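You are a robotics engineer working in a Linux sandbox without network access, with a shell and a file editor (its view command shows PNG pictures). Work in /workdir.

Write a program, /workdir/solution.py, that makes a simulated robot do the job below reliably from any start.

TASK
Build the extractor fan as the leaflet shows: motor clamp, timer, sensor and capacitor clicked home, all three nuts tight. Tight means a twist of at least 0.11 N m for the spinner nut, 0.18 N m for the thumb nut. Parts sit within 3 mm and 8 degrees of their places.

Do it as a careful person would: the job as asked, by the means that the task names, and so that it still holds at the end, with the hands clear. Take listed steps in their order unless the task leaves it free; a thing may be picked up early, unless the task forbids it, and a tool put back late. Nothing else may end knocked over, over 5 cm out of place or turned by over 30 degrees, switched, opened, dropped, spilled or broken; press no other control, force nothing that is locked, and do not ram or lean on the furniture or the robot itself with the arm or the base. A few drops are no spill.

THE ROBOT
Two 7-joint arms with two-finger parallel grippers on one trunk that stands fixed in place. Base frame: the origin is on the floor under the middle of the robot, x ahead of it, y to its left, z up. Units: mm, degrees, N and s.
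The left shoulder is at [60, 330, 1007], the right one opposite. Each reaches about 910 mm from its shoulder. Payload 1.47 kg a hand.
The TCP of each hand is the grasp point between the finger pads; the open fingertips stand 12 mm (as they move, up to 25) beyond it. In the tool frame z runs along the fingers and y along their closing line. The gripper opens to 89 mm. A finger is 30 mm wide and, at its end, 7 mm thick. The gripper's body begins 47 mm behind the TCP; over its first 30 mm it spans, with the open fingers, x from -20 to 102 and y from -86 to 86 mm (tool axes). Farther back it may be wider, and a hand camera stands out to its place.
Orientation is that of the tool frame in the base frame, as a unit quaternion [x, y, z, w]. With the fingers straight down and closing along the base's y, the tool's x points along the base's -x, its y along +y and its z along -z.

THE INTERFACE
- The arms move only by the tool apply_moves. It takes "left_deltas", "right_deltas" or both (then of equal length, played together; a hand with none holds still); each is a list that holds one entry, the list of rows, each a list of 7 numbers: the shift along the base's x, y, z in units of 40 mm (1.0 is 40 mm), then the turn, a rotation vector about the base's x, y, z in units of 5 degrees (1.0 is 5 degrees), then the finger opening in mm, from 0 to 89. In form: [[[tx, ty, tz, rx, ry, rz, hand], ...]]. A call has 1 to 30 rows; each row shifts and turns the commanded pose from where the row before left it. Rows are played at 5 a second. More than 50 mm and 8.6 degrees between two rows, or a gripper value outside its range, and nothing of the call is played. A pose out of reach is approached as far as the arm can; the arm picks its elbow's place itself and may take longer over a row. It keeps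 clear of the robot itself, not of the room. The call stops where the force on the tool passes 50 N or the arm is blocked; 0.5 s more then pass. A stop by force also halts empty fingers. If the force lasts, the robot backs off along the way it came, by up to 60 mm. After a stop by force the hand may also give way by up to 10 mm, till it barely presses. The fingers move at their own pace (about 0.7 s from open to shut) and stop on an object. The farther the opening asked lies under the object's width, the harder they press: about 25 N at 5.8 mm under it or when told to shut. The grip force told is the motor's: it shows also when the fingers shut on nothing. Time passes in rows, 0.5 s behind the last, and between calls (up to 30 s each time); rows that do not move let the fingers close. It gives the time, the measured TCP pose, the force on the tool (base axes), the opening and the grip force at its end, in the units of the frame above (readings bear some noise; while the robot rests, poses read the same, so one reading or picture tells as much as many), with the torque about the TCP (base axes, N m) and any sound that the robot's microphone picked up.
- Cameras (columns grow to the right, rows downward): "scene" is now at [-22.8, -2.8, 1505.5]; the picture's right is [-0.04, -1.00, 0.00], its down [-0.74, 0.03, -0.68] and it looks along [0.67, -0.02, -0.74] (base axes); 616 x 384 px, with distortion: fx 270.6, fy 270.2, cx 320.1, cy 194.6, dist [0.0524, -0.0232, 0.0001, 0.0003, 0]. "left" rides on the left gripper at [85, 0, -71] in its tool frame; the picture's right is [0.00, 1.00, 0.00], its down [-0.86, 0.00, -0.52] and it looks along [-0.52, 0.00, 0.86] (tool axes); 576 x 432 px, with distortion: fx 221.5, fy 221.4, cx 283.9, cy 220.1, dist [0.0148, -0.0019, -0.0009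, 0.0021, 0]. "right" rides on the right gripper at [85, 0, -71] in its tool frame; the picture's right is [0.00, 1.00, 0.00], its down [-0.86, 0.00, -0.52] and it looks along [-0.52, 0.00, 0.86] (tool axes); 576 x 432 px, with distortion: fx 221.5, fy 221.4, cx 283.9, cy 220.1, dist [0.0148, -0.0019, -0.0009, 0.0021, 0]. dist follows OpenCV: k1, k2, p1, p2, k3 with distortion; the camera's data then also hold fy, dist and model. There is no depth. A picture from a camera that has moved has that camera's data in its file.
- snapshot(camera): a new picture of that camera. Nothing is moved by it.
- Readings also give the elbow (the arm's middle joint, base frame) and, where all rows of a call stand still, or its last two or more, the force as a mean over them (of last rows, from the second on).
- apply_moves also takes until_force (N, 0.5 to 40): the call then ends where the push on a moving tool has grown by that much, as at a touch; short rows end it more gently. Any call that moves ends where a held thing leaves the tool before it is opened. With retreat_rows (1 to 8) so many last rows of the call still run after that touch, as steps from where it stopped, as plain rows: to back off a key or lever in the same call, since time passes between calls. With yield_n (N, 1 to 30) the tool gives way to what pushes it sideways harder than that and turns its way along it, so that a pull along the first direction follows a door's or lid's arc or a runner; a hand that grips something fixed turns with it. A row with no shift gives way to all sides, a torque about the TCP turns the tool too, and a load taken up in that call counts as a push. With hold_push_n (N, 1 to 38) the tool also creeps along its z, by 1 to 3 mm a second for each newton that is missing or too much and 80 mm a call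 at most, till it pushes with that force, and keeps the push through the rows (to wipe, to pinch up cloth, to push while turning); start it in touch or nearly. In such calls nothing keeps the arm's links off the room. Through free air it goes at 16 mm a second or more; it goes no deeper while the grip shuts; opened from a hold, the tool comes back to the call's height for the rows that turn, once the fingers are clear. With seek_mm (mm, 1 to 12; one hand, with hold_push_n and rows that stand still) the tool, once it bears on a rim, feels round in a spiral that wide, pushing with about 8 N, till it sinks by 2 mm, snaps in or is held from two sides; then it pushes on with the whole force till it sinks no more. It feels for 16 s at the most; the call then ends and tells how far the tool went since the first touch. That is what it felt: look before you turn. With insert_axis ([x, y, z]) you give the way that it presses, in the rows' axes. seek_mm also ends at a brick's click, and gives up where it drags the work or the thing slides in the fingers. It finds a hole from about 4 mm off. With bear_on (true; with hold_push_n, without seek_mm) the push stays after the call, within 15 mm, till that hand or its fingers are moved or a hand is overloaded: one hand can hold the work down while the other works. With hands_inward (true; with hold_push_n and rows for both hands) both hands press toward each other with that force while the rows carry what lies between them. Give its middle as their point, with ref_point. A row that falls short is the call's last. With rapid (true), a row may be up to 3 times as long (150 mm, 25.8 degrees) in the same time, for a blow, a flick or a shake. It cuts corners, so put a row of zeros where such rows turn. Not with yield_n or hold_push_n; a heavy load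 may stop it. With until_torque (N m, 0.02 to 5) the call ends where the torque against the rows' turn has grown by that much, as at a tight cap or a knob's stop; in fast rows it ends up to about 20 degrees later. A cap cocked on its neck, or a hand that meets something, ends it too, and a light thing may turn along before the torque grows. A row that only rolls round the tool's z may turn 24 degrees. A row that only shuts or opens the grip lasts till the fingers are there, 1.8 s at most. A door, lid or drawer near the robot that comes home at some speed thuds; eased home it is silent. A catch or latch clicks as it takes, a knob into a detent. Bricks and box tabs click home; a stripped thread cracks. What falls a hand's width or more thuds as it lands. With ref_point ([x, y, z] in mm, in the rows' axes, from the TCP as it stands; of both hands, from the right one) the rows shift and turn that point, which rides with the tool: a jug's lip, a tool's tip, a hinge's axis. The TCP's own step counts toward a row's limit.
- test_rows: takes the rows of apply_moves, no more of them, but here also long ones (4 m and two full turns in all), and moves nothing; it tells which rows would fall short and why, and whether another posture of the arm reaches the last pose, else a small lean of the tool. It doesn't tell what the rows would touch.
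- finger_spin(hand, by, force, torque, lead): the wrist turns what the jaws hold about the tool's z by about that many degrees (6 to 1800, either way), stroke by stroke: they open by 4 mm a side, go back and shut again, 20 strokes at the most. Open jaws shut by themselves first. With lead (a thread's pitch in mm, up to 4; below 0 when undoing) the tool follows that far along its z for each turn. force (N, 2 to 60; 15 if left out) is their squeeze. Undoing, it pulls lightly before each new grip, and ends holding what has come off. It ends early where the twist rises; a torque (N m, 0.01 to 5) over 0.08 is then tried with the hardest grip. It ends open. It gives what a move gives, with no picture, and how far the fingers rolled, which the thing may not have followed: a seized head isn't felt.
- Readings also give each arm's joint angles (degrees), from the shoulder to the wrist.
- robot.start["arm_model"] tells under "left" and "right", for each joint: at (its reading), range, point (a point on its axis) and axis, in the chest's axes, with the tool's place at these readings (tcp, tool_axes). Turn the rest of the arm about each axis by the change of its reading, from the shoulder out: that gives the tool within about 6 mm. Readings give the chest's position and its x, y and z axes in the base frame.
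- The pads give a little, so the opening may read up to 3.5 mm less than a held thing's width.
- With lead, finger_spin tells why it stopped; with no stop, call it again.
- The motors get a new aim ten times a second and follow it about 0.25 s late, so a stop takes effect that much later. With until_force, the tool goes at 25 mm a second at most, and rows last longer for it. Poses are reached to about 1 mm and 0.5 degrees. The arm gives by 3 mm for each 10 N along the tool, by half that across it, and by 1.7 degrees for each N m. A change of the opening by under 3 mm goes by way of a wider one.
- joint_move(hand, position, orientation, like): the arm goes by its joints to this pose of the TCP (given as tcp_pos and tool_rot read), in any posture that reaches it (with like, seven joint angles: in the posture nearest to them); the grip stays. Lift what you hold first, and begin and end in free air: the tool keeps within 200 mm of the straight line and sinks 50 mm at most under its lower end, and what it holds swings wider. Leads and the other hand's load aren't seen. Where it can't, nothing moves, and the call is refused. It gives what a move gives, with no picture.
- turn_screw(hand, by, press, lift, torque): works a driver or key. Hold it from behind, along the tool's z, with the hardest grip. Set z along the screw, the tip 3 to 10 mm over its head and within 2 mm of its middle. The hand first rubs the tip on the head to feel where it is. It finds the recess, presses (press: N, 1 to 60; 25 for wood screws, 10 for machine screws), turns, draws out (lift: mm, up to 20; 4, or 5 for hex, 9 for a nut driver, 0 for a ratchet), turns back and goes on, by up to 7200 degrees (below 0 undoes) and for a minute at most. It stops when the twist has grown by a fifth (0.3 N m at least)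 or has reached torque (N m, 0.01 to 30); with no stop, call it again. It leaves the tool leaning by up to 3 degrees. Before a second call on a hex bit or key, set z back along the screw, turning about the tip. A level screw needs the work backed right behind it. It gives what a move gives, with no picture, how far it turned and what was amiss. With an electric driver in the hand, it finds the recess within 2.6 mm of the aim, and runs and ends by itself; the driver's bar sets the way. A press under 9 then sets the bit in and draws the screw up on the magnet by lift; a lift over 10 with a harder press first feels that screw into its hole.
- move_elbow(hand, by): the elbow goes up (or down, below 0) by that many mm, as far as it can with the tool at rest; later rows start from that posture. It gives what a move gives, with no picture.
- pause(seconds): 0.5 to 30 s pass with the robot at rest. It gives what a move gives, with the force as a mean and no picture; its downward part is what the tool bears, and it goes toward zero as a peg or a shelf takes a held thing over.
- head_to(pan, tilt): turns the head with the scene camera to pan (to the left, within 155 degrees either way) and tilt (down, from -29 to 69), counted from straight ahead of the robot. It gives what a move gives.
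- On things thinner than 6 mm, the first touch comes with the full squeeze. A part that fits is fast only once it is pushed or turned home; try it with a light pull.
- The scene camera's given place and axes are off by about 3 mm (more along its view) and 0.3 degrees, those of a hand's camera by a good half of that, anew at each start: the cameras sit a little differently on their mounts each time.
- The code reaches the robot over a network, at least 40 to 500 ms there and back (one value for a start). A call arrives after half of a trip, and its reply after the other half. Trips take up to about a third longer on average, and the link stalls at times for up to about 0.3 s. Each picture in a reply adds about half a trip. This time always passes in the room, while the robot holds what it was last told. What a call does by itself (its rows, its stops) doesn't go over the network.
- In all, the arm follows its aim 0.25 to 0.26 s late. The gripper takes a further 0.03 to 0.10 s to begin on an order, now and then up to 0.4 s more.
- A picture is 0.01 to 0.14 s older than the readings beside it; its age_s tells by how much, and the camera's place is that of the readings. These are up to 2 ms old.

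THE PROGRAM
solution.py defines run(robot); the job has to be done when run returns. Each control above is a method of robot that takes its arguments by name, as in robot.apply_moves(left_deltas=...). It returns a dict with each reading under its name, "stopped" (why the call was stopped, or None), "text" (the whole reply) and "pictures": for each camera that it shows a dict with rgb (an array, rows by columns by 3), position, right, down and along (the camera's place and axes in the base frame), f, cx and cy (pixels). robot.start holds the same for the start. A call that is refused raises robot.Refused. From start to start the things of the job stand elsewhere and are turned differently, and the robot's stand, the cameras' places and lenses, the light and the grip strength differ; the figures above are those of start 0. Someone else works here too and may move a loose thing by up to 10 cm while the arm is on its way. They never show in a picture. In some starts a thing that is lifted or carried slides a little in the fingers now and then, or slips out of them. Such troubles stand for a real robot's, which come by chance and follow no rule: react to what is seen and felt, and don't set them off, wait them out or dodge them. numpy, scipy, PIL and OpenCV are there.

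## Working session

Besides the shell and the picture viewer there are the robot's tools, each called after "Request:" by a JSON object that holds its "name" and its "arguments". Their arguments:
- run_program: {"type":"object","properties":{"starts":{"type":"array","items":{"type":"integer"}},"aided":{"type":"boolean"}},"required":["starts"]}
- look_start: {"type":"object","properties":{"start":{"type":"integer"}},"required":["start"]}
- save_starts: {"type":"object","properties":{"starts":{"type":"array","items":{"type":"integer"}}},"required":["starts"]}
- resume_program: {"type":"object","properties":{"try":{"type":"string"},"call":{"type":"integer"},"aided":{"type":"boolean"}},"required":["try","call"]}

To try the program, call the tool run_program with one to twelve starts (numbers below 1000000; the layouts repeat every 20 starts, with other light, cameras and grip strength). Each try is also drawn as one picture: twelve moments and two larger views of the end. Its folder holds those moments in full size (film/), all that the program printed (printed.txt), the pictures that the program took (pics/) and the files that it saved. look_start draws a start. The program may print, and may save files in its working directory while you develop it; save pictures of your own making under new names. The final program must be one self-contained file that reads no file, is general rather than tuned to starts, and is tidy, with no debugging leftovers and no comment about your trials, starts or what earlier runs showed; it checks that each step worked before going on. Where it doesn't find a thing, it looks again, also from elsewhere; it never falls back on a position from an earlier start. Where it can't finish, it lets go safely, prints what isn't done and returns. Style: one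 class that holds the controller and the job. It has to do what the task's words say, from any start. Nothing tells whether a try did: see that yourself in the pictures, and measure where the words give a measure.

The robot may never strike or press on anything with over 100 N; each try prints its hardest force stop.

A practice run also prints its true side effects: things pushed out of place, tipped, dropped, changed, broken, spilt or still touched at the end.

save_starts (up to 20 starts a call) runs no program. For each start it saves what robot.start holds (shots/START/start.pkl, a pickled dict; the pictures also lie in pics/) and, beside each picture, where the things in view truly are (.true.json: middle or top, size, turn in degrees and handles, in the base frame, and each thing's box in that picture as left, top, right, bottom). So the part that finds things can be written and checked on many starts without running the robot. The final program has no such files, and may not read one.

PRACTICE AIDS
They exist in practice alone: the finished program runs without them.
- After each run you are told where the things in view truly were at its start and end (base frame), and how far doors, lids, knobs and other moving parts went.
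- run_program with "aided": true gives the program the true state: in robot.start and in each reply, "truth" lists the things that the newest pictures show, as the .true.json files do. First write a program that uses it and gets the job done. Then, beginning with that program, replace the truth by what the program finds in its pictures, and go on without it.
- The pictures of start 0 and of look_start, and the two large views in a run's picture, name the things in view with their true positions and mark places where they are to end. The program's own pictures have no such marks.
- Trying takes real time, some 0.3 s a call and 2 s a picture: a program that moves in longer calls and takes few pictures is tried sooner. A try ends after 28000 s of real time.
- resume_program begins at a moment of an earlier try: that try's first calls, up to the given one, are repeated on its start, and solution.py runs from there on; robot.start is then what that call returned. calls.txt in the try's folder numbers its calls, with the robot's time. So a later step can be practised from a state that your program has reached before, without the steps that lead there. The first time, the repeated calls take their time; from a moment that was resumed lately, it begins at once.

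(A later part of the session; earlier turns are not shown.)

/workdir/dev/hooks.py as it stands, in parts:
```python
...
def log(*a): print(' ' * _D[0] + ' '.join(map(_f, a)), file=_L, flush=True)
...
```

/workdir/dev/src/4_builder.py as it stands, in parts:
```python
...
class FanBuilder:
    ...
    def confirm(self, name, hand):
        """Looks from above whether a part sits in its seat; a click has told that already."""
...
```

Request:
{"name": "run_program", "arguments": {"starts": [61,62,69,72,73], "aided": true}}

```text
start 61: the program ran to its end; ended at 583 s after 235 calls; force stops 0; side effects: extractor capacitor on the floor; picture: runs/018_start61/film.png
truly, at the start (base frame, mm): fan housing middle [652.0, -156.0, 787.0], turned -4.0 degrees; fan motor middle [486.0, -101.0, 770.0], turned -99.0 degrees; impeller middle [501.0, 12.0, 751.0], turned 79.0 degrees; duct ring middle [551.0, 192.0, 775.0], turned 145.0 degrees; fan grille middle [689.0, -429.0, 751.0], turned -37.0 degrees; motor clamp middle [631.0, 57.0, 753.0], turned 130.0 degrees; timer module middle [442.0, -488.0, 758.0], turned 95.0 degrees; humidity sensor middle [560.0, -639.0, 758.0], turned 61.0 degrees; capacitor middle [460.0, -356.0, 760.0], turned 175.0 degrees; spinner nut middle [442.0, 114.0, 748.0], turned 8.0 degrees; thumb nut middle [521.0, -344.0, 748.0], turned -130.0 degrees; thumb nut middle [496.0, -610.0, 748.0], turned -84.0 degrees
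truly, at the end (base frame, mm): fan housing middle [654.0, -155.0, 787.0], turned -4.0 degrees; fan motor middle [620.0, -153.0, 776.0], turned -94.0 degrees; impeller middle [501.0, 12.0, 751.0], turned 79.0 degrees; duct ring middle [551.0, 192.0, 775.0], turned 145.0 degrees; fan grille middle [689.0, -429.0, 751.0], turned -37.0 degrees; motor clamp middle [620.0, -153.0, 759.0], turned 86.0 degrees; timer module middle [731.0, -114.0, 764.0], turned 176.0 degrees; humidity sensor middle [725.0, -206.0, 764.0], turned 176.0 degrees; capacitor middle [141.0, -452.0, 11.0], turned 118.0 degrees; spinner nut middle [442.0, 114.0, 748.0], turned 8.0 degrees; thumb nut middle [521.0, -344.0, 748.0], turned -130.0 degrees; thumb nut middle [496.0, -610.0, 748.0], turned -84.0 degrees; fan leaflet middle [937.0, -156.0, 873.0], turned -78.0 degrees
no way was found to take up the fallen capacitor
no way was found to take up the fallen capacitor
no way was found to take up the fallen capacitor
STOP

start 62: the program ran to its end; ended at 895 s after 359 calls; force stops 0; side effects: none; picture: runs/018_start62/film.png
truly, at the start (base frame, mm): fan housing middle [597.0, -96.0, 787.0], turned -82.0 degrees; fan motor middle [466.0, 268.0, 770.0], turned 4.0 degrees; impeller middle [677.0, 109.0, 751.0], turned -101.0 degrees; duct ring middle [704.0, 316.0, 775.0], turned -166.0 degrees; fan grille middle [747.0, -359.0, 751.0], turned 88.0 degrees; motor clamp middle [509.0, 88.0, 753.0], turned -68.0 degrees; timer module middle [546.0, -345.0, 758.0], turned -72.0 degrees; humidity sensor middle [714.0, -583.0, 758.0], turned -154.0 degrees; capacitor middle [634.0, -500.0, 760.0], turned 55.0 degrees; spinner nut middle [564.0, 221.0, 748.0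], turned -133.0 degrees; thumb nut middle [776.0, -155.0, 748.0], turned 93.0 degrees; thumb nut middle [516.0, -405.0, 748.0], turned -29.0 degrees
truly, at the end (base frame, mm): fan housing middle [597.0, -96.0, 787.0], turned -81.0 degrees; fan motor middle [592.0, -63.0, 776.0], turned 99.0 degrees; impeller middle [677.0, 109.0, 751.0], turned -101.0 degrees; duct ring middle [704.0, 316.0, 775.0], turned -166.0 degrees; fan grille middle [747.0, -359.0, 751.0], turned 88.0 degrees; motor clamp middle [592.0, -63.0, 759.0], turned -81.0 degrees; timer module middle [654.0, -163.0, 764.0], turned -82.0 degrees; humidity sensor middle [571.0, -300.0, 758.0], turned -87.0 degrees; capacitor middle [634.0, -500.0, 760.0], turned 55.0 degrees; spinner nut middle [564.0, 221.0, 748.0], turned -133.0 degrees; thumb nut middle [776.0, -155.0, 748.0], turned 93.0 degrees; thumb nut middle [516.0, -405.0, 748.0], turned -29.0 degrees; fan leaflet middle [937.0, -5.0, 873.0], turned -98.0 degrees
the fingers met something over the timer
the fingers met something over the timer
the right arm fell short
STOP

start 69: the program ran to its end; ended at 332 s after 104 calls; force stops 0; side effects: none; picture: runs/018_start69/film.png
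truly, at the start (base frame, mm): fan housing middle [640.0, -187.0, 787.0], turned 9.0 degrees; fan motor middle [678.0, 61.0, 770.0], turned 167.0 degrees; impeller middle [524.0, 33.0, 751.0], turned -6.0 degrees; duct ring middle [683.0, 186.0, 775.0], turned 26.0 degrees; fan grille middle [744.0, -458.0, 751.0], turned 52.0 degrees; motor clamp middle [600.0, 339.0, 753.0], turned -139.0 degrees; timer module middle [679.0, -24.0, 758.0], turned -85.0 degrees; humidity sensor middle [611.0, -366.0, 758.0], turned -20.0 degrees; capacitor middle [551.0, -451.0, 760.0], turned -118.0 degrees; spinner nut middle [631.0, -58.0, 748.0], turned 56.0 degrees; thumb nut middle [553.0, -331.0, 748.0], turned -127.0 degrees; thumb nut middle [527.0, -388.0, 748.0], turned 163.0 degrees
truly, at the end (base frame, mm): fan housing middle [640.0, -187.0, 787.0], turned 9.0 degrees; fan motor middle [591.0, -89.0, 760.0], turned -29.0 degrees; impeller middle [524.0, 33.0, 751.0], turned -6.0 degrees; duct ring middle [683.0, 186.0, 775.0], turned 26.0 degrees; fan grille middle [744.0, -458.0, 751.0], turned 52.0 degrees; motor clamp middle [600.0, 339.0, 753.0], turned -139.0 degrees; timer module middle [679.0, -24.0, 758.0], turned -85.0 degrees; humidity sensor middle [611.0, -366.0, 758.0], turned -20.0 degrees; capacitor middle [551.0, -451.0, 760.0], turned -118.0 degrees; spinner nut middle [631.0, -58.0, 748.0], turned 56.0 degrees; thumb nut middle [553.0, -331.0, 748.0], turned -127.0 degrees; thumb nut middle [527.0, -388.0, 748.0], turned 163.0 degrees; fan leaflet middle [928.0, -103.0, 873.0], turned -90.0 degrees
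no way was found to take up the fallen motor
no way was found to take up the fallen motor
no way was found to take up the fallen motor
STOP

start 72: the program ran to its end; ended at 390 s after 137 calls; force stops 0; side effects: extractor clamp on the floor; picture: runs/018_start72/film.png
truly, at the start (base frame, mm): fan housing middle [620.0, -142.0, 787.0], turned -172.0 degrees; fan motor middle [581.0, 78.0, 770.0], turned 131.0 degrees; impeller middle [687.0, 65.0, 751.0], turned -75.0 degrees; duct ring middle [643.0, 280.0, 775.0], turned 24.0 degrees; fan grille middle [816.0, -457.0, 751.0], turned -12.0 degrees; motor clamp middle [528.0, 237.0, 753.0], turned 0.0 degrees; timer module middle [567.0, -361.0, 758.0], turned 93.0 degrees; humidity sensor middle [707.0, -398.0, 758.0], turned -175.0 degrees; capacitor middle [651.0, -497.0, 760.0], turned 84.0 degrees; spinner nut middle [493.0, 17.0, 748.0], turned -161.0 degrees; thumb nut middle [635.0, -613.0, 748.0], turned -67.0 degrees; thumb nut middle [708.0, -311.0, 748.0], turned -5.0 degrees
truly, at the end (base frame, mm): fan housing middle [620.0, -142.0, 787.0], turned -172.0 degrees; fan motor middle [654.0, -137.0, 776.0], turned 98.0 degrees; impeller middle [687.0, 65.0, 751.0], turned -75.0 degrees; duct ring middle [643.0, 280.0, 775.0], turned 24.0 degrees; fan grille middle [816.0, -457.0, 751.0], turned -12.0 degrees; motor clamp middle [-215.0, 775.0, 13.0], turned 153.0 degrees; timer module middle [567.0, -361.0, 758.0], turned 93.0 degrees; humidity sensor middle [707.0, -398.0, 758.0], turned -175.0 degrees; capacitor middle [651.0, -497.0, 760.0], turned 84.0 degrees; spinner nut middle [493.0, 17.0, 748.0], turned -161.0 degrees; thumb nut middle [635.0,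 -613.0, 748.0], turned -67.0 degrees; thumb nut middle [708.0, -311.0, 748.0], turned -5.0 degrees
the right arm fell short
the right arm fell short
the right arm fell short
STOP

start 73: the program ran to its end; ended at 350 s after 140 calls; force stops 0; side effects: extractor timer on the floor; picture: runs/018_start73/film.png
truly, at the start (base frame, mm): fan housing middle [497.0, 13.0, 787.0], turned 100.0 degrees; fan motor middle [738.0, 44.0, 770.0], turned -75.0 degrees; impeller middle [666.0, -80.0, 751.0], turned 70.0 degrees; duct ring middle [667.0, 331.0, 775.0], turned 88.0 degrees; fan grille middle [693.0, -250.0, 751.0], turned 67.0 degrees; motor clamp middle [474.0, 194.0, 753.0], turned -116.0 degrees; timer module middle [457.0, -308.0, 758.0], turned -126.0 degrees; humidity sensor middle [784.0, -502.0, 758.0], turned -134.0 degrees; capacitor middle [465.0, -150.0, 760.0], turned -66.0 degrees; spinner nut middle [624.0, 59.0, 748.0], turned 82.0 degrees; thumb nut middle [650.0, -406.0, 748.0], turned -10.0 degrees; thumb nut middle [521.0, -389.0, 748.0], turned -29.0 degrees
truly, at the end (base frame, mm): fan housing middle [497.0, 12.0, 787.0], turned 100.0 degrees; fan motor middle [503.0, -22.0, 776.0], turned -170.0 degrees; impeller middle [666.0, -80.0, 751.0], turned 70.0 degrees; duct ring middle [667.0, 331.0, 775.0], turned 88.0 degrees; fan grille middle [693.0, -250.0, 751.0], turned 67.0 degrees; motor clamp middle [503.0, -21.0, 759.0], turned -170.0 degrees; timer module middle [404.0, -343.0, 13.0], turned -135.0 degrees; humidity sensor middle [784.0, -502.0, 758.0], turned -134.0 degrees; capacitor middle [465.0, -150.0, 760.0], turned -66.0 degrees; spinner nut middle [624.0, 59.0, 748.0], turned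 82.0 degrees; thumb nut middle [650.0, -406.0, 748.0], turned -10.0 degrees; thumb nut middle [521.0, -389.0, 748.0], turned -29.0 degrees
STOP
```

```bash
cd /workdir/runs; cat > ../dev/rl.sh <<'E'
#!/bin/bash
for r in /workdir/runs/$1*; do echo "== ${r##*/}"; grep -E "DROP|INSPECT|<plan_righting|^!fit|out of reach|Traceback|<confirm" $r/log.txt | sed -E 's/^ *//; s/\.00//g; s/(\.[0-9])[0-9]/\1/g; s/ cpu.*//; s/<plan_righting Plan/P/; s/RuntimeError//; s/<confirm.*/ok/; s/^\.[0-9]+ apply t[0-9]+ //; s/F\[.* q\[/q[/; s/hand out of reach, approached as far as the arm can//' | cut -c1-${2:-170}; done
E
chmod +x ../dev/rl.sh; ../dev/rl.sh 018 190
```

```text
== 018_start61
DROP timer side <502.9 -508.2 848.6 y-39.7 t79.8>
INSPECT timer True 83 [507.3, -456.9, 758.6] 1.1 true [[[508 -457 758] 102 0]]
DROP sensor housing <708.1 -180.4 858.9 y102.9 t0.2>
INSPECT sensor True 130 [710.3, -180.2, 777.1] 0.3 true [[[711 -181 776] 95 0]]
P(sensor right w34 g<0.0 0.0 32.1 y90.0 t180.0> -> <610.0 -320.0 739.4 y91.0 t0.0>)
INSPECT sensor True 150 [610.5, -321.0, 758.7] 0.3 true [[[612 -321 758] 91 0]]
DROP capacitor high <494.5 -401.8 880.7 y-2.4 t77.8>
r n17 p[446.0, -425.0, 900.7] q[-149, 105, 63, 169, -162, 40, 45] {'right ': "row 2 (row 2: the arm would meet the robot's body; short by 11.0 mm and 3.0 degrees)"}
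INSPECT capacitor False 199 true [[[141 -452 11] 118 90]]
INSPECT capacitor True 208 [723.5, -154.3, 729.2] 27.9 true [[[141 -452 11] 118 90]]
!fit ('no way was found to take up the fallen capacitor')
INSPECT capacitor True 217 [717.6, -163.2, 734.0] 36.7 true [[[141 -452 11] 118 90]]
!fit ('no way was found to take up the fallen capacitor')
INSPECT capacitor True 226 [711.7, -161.1, 731.4] 41.4 true [[[141 -452 11] 118 90]]
!fit ('no way was found to take up the fallen capacitor')
INSPECT capacitor True 235 [714.5, -150.3, 730.5] 46.9 true [[[141 -452 11] 118 90]]
!fit ('no way was found to take up the fallen capacitor')
== 018_start62
DROP motor side <494.8 176.6 847.7 y-40.4 t79.5>
INSPECT motor True 43 [414.7, 195.4, 759.8] 89.8 true [[[433 202 760] 113 90]]
P(motor left w40 g<-0.0 13.1 25.1 y90.0 t110.0> -> <470.0 200.0 739.6 y112.4 t0.0>)
l n14 p[453.2, 234.6, 914.2] q[-44, -71, 103, 160, 80, 4, 17] {'left ': "row 2 (row 2: the arm would meet the robot's body; short by 37.0 mm and 5.0 degrees)"}
INSPECT motor True 65 [470.6, 201.9, 750.3] 0.3 true [[[471 201 770] 112 0]]
DROP motor clamp housing <558.5 -110.4 860.8 y23.9 t0.6>
INSPECT motor clamp True 116 [560.7, -98.5, 769.7] 26.1 true [[[561 -99 769] -60 25]]
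P(motor clamp right w54.5 g<-7.6 0.0 28.8 y180.0 t140.0> -> <490.0 100.0 740.0 y45.0 t0.0>)
INSPECT motor clamp True 138 [487.9, 102.3, 752.3] 0.5 true [[[488 101 753] -45 0]]
DROP timer housing <604.6 -46.7 861.4 y27.1 t0.5>
INSPECT timer True 184 [667.5, -75.3, 766.6] 88.3 true [[[667 -76 766] 149 90]]
P(timer right w34 g<0.1 17.4 25.5 y90.0 t110.0> -> <510.0 100.0 739.4 y133.7 t0.0>)
!fit ('the fingers met something over the timer')
INSPECT timer True 198 [667.4, -75.1, 766.8] 91.4 true [[[667 -76 766] 149 90]]
P(timer right w34 g<0.0 16.3 20.1 y-90.0 t100.0> -> <522.8 112.2 752.4 y-1.3 t90.0>)
!fit ('the fingers met something over the timer')
INSPECT timer True 211 [667.6, -75.8, 766.6] 89.8 true [[[667 -76 766] 149 90]]
P(timer right w34 g<0.1 16.6 20.2 y-90.0 t100.0> -> <522.8 112.2 752.4 y-1.3 t90.0>)
INSPECT timer True 232 [511.8, 101.3, 751.8] 89.2 true [[[512 100 753] 134 90]]
P(timer right w34 g<0.1 12.4 31.3 y-90.0 t160.0> -> <510.0 120.0 739.4 y-125.0 t0.0>)
INSPECT timer True 256 [511.5, 120.9, 756.5] 0.1 true [[[512 120 758] 55 0]]
DROP sensor housing <644.0 -169.0 863.8 y15.7 t8.0>
INSPECT sensor True 310 [606.3, -196.6, 774.5] 165.8 true [[[606 -196 774] 12 165]]
P(sensor right w34 g<0.0 12.5 4.2 y90.0 t20.0> -> <572.3 -301.0 752.4 y138.2 t90.0>)
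r n13 p[620.9, -331.4, 900.5] q[-8, 73, 65, 24, 119, -96, -118] {'right ': 'row 12 (row 12: joint 6 at its end (1 is at the shoulder); short by 7.0 mm and 7.0 degrees)'}
!fit ('the right arm fell short')
INSPECT sensor True 342 [590.0, -299.2, 753.8] 89.5 true [[[590 -299 753] -87 90]]
P(sensor right w34 g<-0.0 17.7 25.5 y90.0 t110.0> -> <570.0 -300.0 739.4 y93.4 t0.0>)
r n13 p[603.2, -277.0, 900.0] q[-17, 72, 82, 52, 109, -95, -176] {'right ': 'row 10 (row 10: joint 6, 7 at its end (1 is at the shoulder); short by 3.0 mm and 4.0 degrees)'}
!fit ('the right arm fell short')
== 018_start69
DROP motor housing <602.2 -108.3 860.4 y51.1 t0.4>
INSPECT motor True 43 [599.2, -71.1, 761.0] 89.2 true [[[591 -89 760] -29 90]]
!fit ('no way was found to take up the fallen motor')
INSPECT motor False 52 true [[[591 -89 760] -29 90]]
INSPECT motor True 69 [599.3, -71.2, 761.2] 89.7 true [[[591 -89 760] -29 90]]
!fit ('no way was found to take up the fallen motor')
INSPECT motor True 78 [599.3, -71.1, 761.4] 89.7 true [[[591 -89 760] -29 90]]
!fit ('no way was found to take up the fallen motor')
INSPECT motor False 87 true [[[591 -89 760] -29 90]]
INSPECT motor True 104 [599.2, -71.1, 761.2] 89.6 true [[[591 -89 760] -29 90]]
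!fit ('no way was found to take up the fallen motor')
== 018_start72
DROP motor housing <551.8 -185.3 859.3 y-73.7 t0.2>
INSPECT motor True 38 [555.4, -184.0, 768.5] 0.4 true [[[556 -183 788] 113 0]]
P(motor left w40 g<-0.0 2.4 28.7 y90.0 t170.0> -> <510.0 120.0 739.6 y65.0 t0.0>)
INSPECT motor True 62 [511.8, 118.9, 751.7] 0.3 true [[[513 118 770] 155 0]]
DROP motor clamp side <558.7 112.5 852.0 y-13.6 t80.1>
r n24 p[694.6, -622.5, 925.2] q[-24, 67, 0, 20, -2, 94, 123] {'right ': 'row 22 (row 22: the arm is stretched; short by 22.0 mm and 5.0 degrees)'}
!fit ('the right arm fell short')
r n24 p[694.3, -623.9, 926.3] q[-25, 66, 4, 22, -5, 94, 124] {'right ': 'row 22 (row 22: the arm is stretched; short by 22.0 mm and 5.0 degrees)'}
!fit ('the right arm fell short')
r n24 p[694.4, -620.8, 926.7] q[-26, 64, 6, 25, -7, 93, 124] {'right ': 'row 22 (row 22: the arm is stretched; short by 23.0 mm and 5.0 degrees)'}
!fit ('the right arm fell short')
r n24 p[694.2, -621.5, 926.0] q[-27, 63, 10, 27, -11, 92, 125] {'right ': 'row 22 (row 22: the arm is stretched; short by 23.0 mm and 5.0 degrees)'}
!fit ('the right arm fell short')
== 018_start73
DROP timer side <492.1 -252.4 846.7 y-17.1 t79.7>
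INSPECT timer False 85 true [[[404 -343 13] -135 90]]
INSPECT timer False 93 true [[[404 -343 13] -135 90]]
INSPECT timer False 108 true [[[404 -343 13] -135 90]]
INSPECT timer False 117 true [[[404 -343 13] -135 90]]
INSPECT timer False 131 true [[[404 -343 13] -135 90]]
INSPECT timer False 140 true [[[404 -343 13] -135 90]]
```

```bash
cd /workdir/dev; ls; wc -l src/*; cat mk.sh; cat src/1_geometry.py src/2_models.py
```

```text
base.py
cam.py
colstat.py
exp1.py
exp2.py
exp3.py
exp4.py
fing.py
fing2.py
fith.py
fith2.py
fitp.py
hooks.py
hpar.pkl
hpar2.pkl
layouts.py
lg.sh
link.py
lv.py
mask89.npy
mk.sh
mont.py
pp.sh
rect.py
res.py
rl.sh
run1.py
run2.py
run3.py
run4.py
run5.py
run6.py
scenes0.png
scenes1.png
src
src_bak1
t.png
t1.py
t2.png
t2.py
t3.py
tdet.py
tempty.py
tplan.py
trough.py
vis.py
  173 src/1_geometry.py
  182 src/2_models.py
  342 src/3_vision.py
  814 src/4_builder.py
 1511 total
#!/bin/bash
cd /workdir/dev; cat src/[1-9]_*.py > ../solution.py
[ "$1" = final ] || cat hooks.py >> ../solution.py
python3 -m py_compile ../solution.py && wc -l ../solution.py
"""Builds the extractor fan from the parts on the table, in the leaflet's order.

Every thing is modelled by a few prisms. The models are found in the pictures by colour and
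shape, measured on their edges, and used to plan grasps that are in reach and clear of the
rest. Poses are 4 x 4 matrices; units are mm, degrees, N and N m.
"""
from collections import namedtuple
from functools import lru_cache
from itertools import islice, product
from types import SimpleNamespace

import cv2
import numpy as np
from numpy.linalg import inv, norm
from scipy.spatial.transform import Rotation


# ---------------------------------------------------------------- poses and shapes

def pose(position=(0, 0, 0), yaw=0, turn=None):
    """A pose from a position and either a yaw or a rotation vector."""
    matrix = np.eye(4)
    vector = np.array([0, 0, yaw] if turn is None else turn, float)
    matrix[:3, :3] = Rotation.from_rotvec(vector, degrees=True).as_matrix()
    matrix[:3, 3] = position
    return matrix


def carried(frame, points):
    return points @ frame[:3, :3].T + frame[:3, 3]


def raised(frame, height):
    return pose((0, 0, height)) @ frame


def turn_between(start, goal):
    return Rotation.from_matrix(goal[:3, :3] @ start[:3, :3].T).as_rotvec(degrees=True)


def wrapped(angle, period=360):
    return (angle + period / 2) % period - period / 2


def heading(frame):
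    """The yaw of a frame, told by its y axis, which for a tool is the closing line."""
    return np.degrees(np.arctan2(-frame[0, 1], frame[1, 1]))


def upright(frame, height):
    """The frame stood level at a height."""
    return pose((*frame[:2, 3], height), heading(frame))


def tilt(frame):
    """How far a frame's z axis leans from straight up."""
    return np.degrees(np.arccos(np.clip(frame[2, 2], -1, 1)))


def box(length, width, x=0, y=0):
    return np.array([[-1, -1], [1, -1], [1, 1], [-1, 1]]) * [length / 2, width / 2] + [x, y]


def disc(diameter, x=0, y=0):
    return np.array([x, y, diameter / 2])


# A prism from z = low to high in the frame `at`; outline and hole are discs or convex polygons.
Prism = namedtuple("Prism", "colour outline low high hole at", defaults=(None, np.eye(4)))


def placed(prisms, frame):
    return [prism._replace(at=frame @ prism.at) for prism in prisms]


def corners(prism):
    shape = prism.outline if prism.outline.ndim == 2 else box(*[2 * prism.outline[2]] * 2, *prism.outline[:2])
    return carried(prism.at, np.array([(x, y, z) for x, y in shape for z in (prism.low, prism.high)]))


def boxed(prisms):
    """Each prism with the lowest and highest corner of a roomy box round it."""
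    return [(prism, corners(prism).min(0) - 25, corners(prism).max(0) + 25) for prism in prisms]


def side_normals(polygon):
    sides = np.diff(polygon, axis=0, append=polygon[:1])
    return sides[:, ::-1] * (1, -1) / np.hypot(*sides.T)[:, None]


def outside(shape, points):
    """How far points lie outside a flat shape (below zero: inside)."""
    if shape.ndim == 1:
        return np.hypot(points[:, 0] - shape[0], points[:, 1] - shape[1]) - shape[2]
    normals = side_normals(shape)
    return (points[:, :2] @ normals.T - (shape * normals).sum(1)).max(1)


def distances(prism, points):
    local = carried(inv(prism.at), points)
    aside = outside(prism.outline, local)
    if prism.hole is not None:
        aside = np.maximum(aside, -outside(prism.hole, local))
    beyond = np.maximum(local[:, 2] - prism.high, prism.low - local[:, 2])
    return np.hypot(np.maximum(aside, 0), np.maximum(beyond, 0))


def crossing(shape, eye, rays):
    """Where rays enter and leave the endless column over a flat shape."""
    if shape.ndim == 1:
        start = eye[:2] - shape[:2]
        a, b = rays[:, 0] ** 2 + rays[:, 1] ** 2 + 1e-12, rays[:, :2] @ start
        square = b * b - a * (start @ start - shape[2] ** 2)
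        root = np.sqrt(np.maximum(square, 0))
        return np.where(square > 0, (-b - root) / a, np.inf), (root - b) / a
    normals = side_normals(shape)
    pace = normals @ rays[:, :2].T + 1e-12
    steps = ((shape - eye[:2]) * normals).sum(1)[:, None] / pace
    return np.where(pace < 0, steps, -np.inf).max(0), np.where(pace > 0, steps, np.inf).min(0)


def cast(prisms, eye, rays):
    """For each ray: the depth of its first hit, the prism hit (or -1), and if on an end face."""
    depth, index = np.full(len(rays), np.inf), np.full(len(rays), -1)
    on_end = np.zeros(len(rays), bool)
    for number, prism in enumerate(prisms):
        start, ways = (eye - prism.at[:3, 3]) @ prism.at[:3, :3], rays @ prism.at[:3, :3]
        ends = (np.array([[prism.low], [prism.high]]) - start[2]) / (ways[:, 2] + 1e-12)
        enter, leave = crossing(prism.outline, start, ways)
        enter, leave = np.maximum(enter, ends.min(0)), np.minimum(leave, ends.max(0))
        if prism.hole is not None:
            gap_start, gap_end = crossing(prism.hole, start, ways)
            enter = np.where((enter >= gap_start) & (enter < gap_end), gap_end, enter)
        hit = (enter < leave) & (enter > 0) & (enter < depth)
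        depth[hit], index[hit], on_end[hit] = enter[hit], number, (enter == ends.min(0))[hit]
    return depth, index, on_end


def along(start, end, spacing):
    """Points spread over a line, each with the line's direction."""
    start, end = np.array(start, float), np.array(end, float)
    count = max(1, int(norm(end - start) / spacing))
    points = start + (end - start) * (np.arange(count)[:, None] + 0.5) / count
    return np.hstack([points, 0 * points + (end - start) / norm(end - start)])


def contour(prism, eye, spacing):
    """Points on all edges of a prism, and on its silhouette for that eye, with their directions."""
    lines, levels = [], (prism.low, prism.high)
    for shape in (prism.outline, prism.hole):
        if shape is None:
            continue
        if shape.ndim == 2:
            uprights = shape
            for (start, end), z in product(zip(shape, np.roll(shape, -1, 0)), levels):
                lines.append(along((*start, z), (*end, z), spacing))
        else:
            angles = np.linspace(0, 2 * np.pi, max(12, int(2 * np.pi * shape[2] / spacing)), False)
            ring = np.c_[np.cos(angles), np.sin(angles), 0 * angles]
            lines += [np.c_[ring * shape[2] + (*shape[:2], z), np.cross((0, 0, 1), ring)] for z in levels]
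            x, y = carried(inv(prism.at), eye)[:2] - shape[:2]
            angles = np.arctan2(y, x) + np.array([1, -1]) * np.arccos(min(1, shape[2] / np.hypot(x, y)))
            uprights = shape[:2] + shape[2] * np.c_[np.cos(angles), np.sin(angles)]
        lines += [along((*foot, prism.low), (*foot, prism.high), spacing) for foot in uprights]
    lines = np.vstack(lines)
    return np.c_[carried(prism.at, lines[:, :3]), lines[:, 3:] @ prism.at[:3, :3].T]


def lowest(prisms, frame):
    """The height of the lowest point of prisms in a pose."""
    return min(contour(prism, np.full(3, 1e4), 3)[:, 2].min() for prism in placed(prisms, frame))


# ---------------------------------------------------------------- the fan and its parts

TABLE = np.array([78.0, 98, 84])
WHITE, PALE, GREY, BLACK = (150, 148, 142), (115, 115, 115), (82, 84, 84), (40, 41, 41)
IRON, STEEL, BRASS, COPPER = (59, 60, 58), (111, 110, 105), (107, 87, 30), (115, 68, 34)
BLUE, GREEN, ORANGE, BORE = (54, 85, 139), (50, 109, 68), (171, 98, 38), (40, 20, 5)
FAN_X, SOCKET_X, SOCKET_Y, POST = -34, 74, 46, 50.91


def housing_prisms():
    prisms = [Prism(WHITE, box(216, 148), 0, 14, box(210, 142)),
              Prism(WHITE, box(214, 146), 0, 6, disc(100, FAN_X)),
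              Prism(WHITE, box(47, 47, FAN_X), 6, 18, box(42, 42, FAN_X)),
              Prism(BLACK, disc(29, SOCKET_X), 6, 18, disc(23, SOCKET_X))]
    prisms += [Prism(WHITE, box(*size, FAN_X), 0, 6) for size in ((104, 8), (8, 104), (56, 56))]
    prisms += [Prism(WHITE, box(5, 10, 58.5), 6, 18, at=pose((FAN_X, 0, 0), yaw)) for yaw in range(0, 360, 90)]
    for colour, side in ((GREEN, 1), (BLUE, -1)):
        socket, post = (SOCKET_X, side * SOCKET_Y), (FAN_X + side * POST, side * POST)
        prisms += [Prism(colour, box(41, 33, *socket), 6, 18, box(35, 27, *socket)),
                   Prism(WHITE, disc(14, *post), 6, 76), Prism(STEEL, disc(6, *post), 76, 94)]
    return prisms


def impeller_prisms():
    blade = np.array([[12, -5.6], [43.5, -13], [43.5, 13], [12, 5.6]])
    pitch = pose(turn=(19.4, 0, 0))
    return [Prism(ORANGE, disc(30), 0, 21.7), Prism(BORE, disc(6.3), 0.1, 21.8)] + [
        Prism(ORANGE, blade, -1, 1, at=pose((0, 0, 5.5), yaw) @ pitch) for yaw in range(0, 360, 60)]


def grille_prisms():
    prisms = [Prism(WHITE, disc(117), 0, 5.5, disc(100.5)), Prism(WHITE, disc(30), 0, 21),
              Prism(WHITE, box(4, 104), 0, 5)]
    prisms += [Prism(WHITE, box(2 * np.sqrt(52 ** 2 - y * y), 3, 0, y), 0.5, 4.5) for y in range(-40, 41, 10)]
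    for ear in (POST, -POST):
        prisms += [Prism(WHITE, disc(24, ear, ear), 0, 5.5, disc(7.8, ear, ear)),
                   Prism(WHITE, box(14, 15.7, np.sign(ear) * 59), 0, 5.5, at=pose(yaw=45))]
    return prisms


# A way to pinch a thing: the closing line's directions in its frame, the width met, the height
# of the fingertips, the pinched point, and that point's offset along the closing line.
Pinch = namedtuple("Pinch", "directions width height point offset", defaults=((0, 0), 0))
# period: the turn after which the thing looks the same; seat: its place in the housing;
# entry: how far over the seat it has to be lined up; thread: how far over it a nut comes to rest.
Kind = namedtuple("Kind", "prisms radius period pinches seat entry clicks thread torque",
                  defaults=((), None, 0, False, 0, 0))
ROUND = 15
ANY, SQUARE = range(0, 360, ROUND), range(0, 360, 90)
MODULE_PINCHES = [Pinch((0, 180), 26, 19), Pinch((90, 270), 34, 19)]
HOUSING, LEAFLET = "fan housing", "leaflet"

PARTS = {
    "motor": Kind([Prism(IRON, box(39.2, 39.2), 0.4, 21.6), Prism(COPPER, disc(24.5), 22, 27.5),
                   Prism(STEEL, disc(5.8), 28, 59.6)],
                  29, 90, [Pinch(SQUARE, 40, 13)], (FAN_X, 0, 6), 12),
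    "motor clamp": Kind([Prism(BLACK, box(55, 55), 0, 26, disc(26))],
                        39, 90, [Pinch(SQUARE, 54.5, 8)], (FAN_X, 0, 6), 12, True),
    "timer": Kind([Prism(GREEN, box(32.8, 24.8), 0.6, 35.4)],
                  22, 180, MODULE_PINCHES, (SOCKET_X, SOCKET_Y, 6), 12, True),
    "sensor": Kind([Prism(BLUE, box(32.8, 24.8), 0.6, 35.4)],
                   22, 180, MODULE_PINCHES, (SOCKET_X, -SOCKET_Y, 6), 12, True),
    "capacitor": Kind([Prism(BLACK, disc(21.8), 0.4, 39.5), Prism(WHITE, disc(18.5), 30, 40)],
                      11, ROUND, [Pinch(ANY, 22, 20)], (SOCKET_X, 0, 6), 12, True),
    "impeller": Kind(impeller_prisms(), 45, 60, [Pinch(ANY, 30, 14)], (FAN_X, 0, 34), 32),
    "spinner nut": Kind([Prism(BLACK, disc(25.8), 0.5, 15.5)],
                        13, ROUND, [Pinch(ANY, 25.5, 3)], (FAN_X, 0, 56), 10, False, 6, 0.15),
    "duct ring": Kind([Prism(GREY, disc(108), 0, 69.8, disc(100.5)), Prism(PALE, disc(108), 69.8, 70, disc(100.5))],
                      54, ROUND, [Pinch(ANY, 5.5, 50, offset=offset) for offset in (50.85, -50.85)],
                      (FAN_X, 0, 6), 12),
    "grille": Kind(grille_prisms(), 84, 180, [Pinch(ANY, 29.7, 7)], (FAN_X, 0, 76), 18),
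    **{name: Kind([Prism(BRASS, disc(26), 1, 15.5), Prism(BORE, disc(6), 15, 15.6)],
                  13, ROUND, [Pinch(ANY, 26, 3)], (FAN_X + post, post, 81), 13, False, 6, 0.23)
       for name, post in (("first thumb nut", POST), ("second thumb nut", -POST))},
}
# What tells the ends of a plain part apart: the face's height and way out, and the half length
# of a stripe along its middle that is lighter (1) or darker (-1) than the rest.
MARKS = {"timer": (35.4, 1, 11, 1), "sensor": (35.4, 1, 11, 1), "spinner nut": (0.5, -1, 1.5, -1)}
KINDS = {
    HOUSING: Kind(housing_prisms(), 131, 360,
                  [Pinch(ANY, 14, 48, (FAN_X + post, post)) for post in (POST, -POST)]),
    LEAFLET: Kind([Prism(WHITE, np.array([[-96, 0], [97, 0], [38, 265]]), -210, 210,
                         at=pose(turn=(90, 0, 0)))], 231, 120),
    **PARTS,
}


# ---------------------------------------------------------------- the arms and hands

SHOULDERS = {"left": np.array([60.0, 330, 1007]), "right": np.array([60.0, -330, 1007])}
FINGERS_DOWN = pose(turn=(0, 180, 0))
CAMERA_MOUNT = np.array([[0, -0.8559, -0.5172, 85], [1, 0, 0, 0], [0, -0.5172, 0.8559, -71], [0, 0, 0, 1]])
WRIST_BACK, WRIST_ASIDE, FULL_STRETCH = 247, 76, 640


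def tool_pose(position, yaw, lean=0):
    """Fingers down, closing along y turned by yaw, and leaning towards the camera's side."""
    return pose(position, yaw) @ pose(turn=(0, lean, 0)) @ FINGERS_DOWN


def fingertip(opening):
    """How far the fingertips stand beyond the TCP."""
    return np.sqrt(55 ** 2 - (opening / 2 - 9) ** 2) - 30


def bearing(hand, position):
    x, y = position[:2] - SHOULDERS[hand][:2]
    return np.degrees(np.arctan2(y, x))


def roll(hand, tool):
    """The tool's yaw against the arm: the last joint is in the middle of its range at 180."""
    return (heading(tool) - bearing(hand, tool[:3, 3])) % 360


def stretch(hand, tool):
    """The distance from the shoulder to the wrist joint."""
    way = SHOULDERS[hand] - carried(tool, np.array([0, 0, -WRIST_BACK]))
    x, y, z = way @ tool[:3, :3]
    return np.hypot(np.hypot(x, y) - WRIST_ASIDE, z)


def finger_blocks(opening):
    """The lowest and highest corners of blocks that enclose the fingers and their links."""
    steps = ((15.5, 0, 7.5, 37, 0), (15.5, 0, 11.5, 45, 17), (22.5, 0, 20, 60, 34), (22.5, 10, 41, 68, 47))
    half, tip = opening / 2, fingertip(opening)
    return [((-x, side * (half + inner), tip - back), (x, side * (half + outer), tip - front))
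            for side in (1, -1) for x, inner, outer, back, front in steps]


BODY_BLOCKS = [((-20, -65, -77), (20, 65, -47)), ((-38, -65, -140), (38, 65, -72)),
               ((20, -32, -110), (105, 32, -47)), ((-55, -55, -300), (55, 55, -140))]


@lru_cache(None)
def hand_surface(opening):
    """Points spread over the hand, in the tool frame."""
    points = []
    for blocks, spacing in ((finger_blocks(opening), 8), (BODY_BLOCKS[:3], 12), (BODY_BLOCKS[3:], 30)):
        for low, high in blocks:
            axes = [np.linspace(a, b, int(abs(b - a) / spacing) + 2) for a, b in zip(low, high)]
            grid = np.array(list(product(*axes)))
            points.append(grid[(np.isclose(grid, low) | np.isclose(grid, high)).any(1)])
    return np.vstack(points)


def pad_edges(opening):
    """The sharp edges of the fingers, as points, directions and ways out of the finger."""
    edges = (((-14.41, 0.05, -5.7), (-14.41, 0.05, -31.7), (0, -1, 0)),
             ((10.4, 0.05, -1.69), (-10.4, 0.05, -1.69), (0, -1, 0)),
             ((15.95, 6.93, -4.85), (15.95, 6.93, -16.85), (0, 1, 0)),
             ((15.95, 3.2, -2.85), (15.95, 5.6, -2.85), (0, 0, 1)),
             ((8.01, 13.84, -21), (8.01, 13.84, -33), (0, 1, 0)))
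    lines = []
    for start, end, out in edges:
        line = along(start, end, min(1.6, norm(np.subtract(end, start)) / 5))
        line[:, :3] += (0, opening / 2, fingertip(opening))
        lines.append(np.c_[line, np.tile(out, (len(line), 1))])
    lines = np.vstack(lines)
    return np.vstack([lines, lines * np.tile((1, -1, 1), 3)])


def middle_of(kind):
    return np.array([0, 0, kind.prisms[0].high / 2])


def cornered_grasp(kind, pinch, direction, lean, rests):
    """The tool on a part's middle, drawn back off the floor of each (pose, floor height) of rest."""
    grasp = tool_pose(middle_of(kind), direction, lean) @ pose((0, 0, 10 - fingertip(pinch.width)))
    for rest, floor in rests:
        lack = floor + 2 - carried(rest @ grasp, hand_surface(round(pinch.width)))[:, 2].min()
        grasp = inv(rest) @ raised(rest @ grasp, max(0, lack))
    return grasp


def grasp_pose(pinch, direction, lean):
    """The tool in the thing's frame; the lowest corner of the fingertips keeps its height."""
    lift = 8 * np.cos(np.radians(lean)) + 15 * np.sin(np.radians(abs(lean)))
    middle = pose((*pinch.point, pinch.height + lift), direction) @ tool_pose((0, pinch.offset, 0), 0, lean)
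    return middle @ pose((0, 0, 8 - fingertip(pinch.width)))
```

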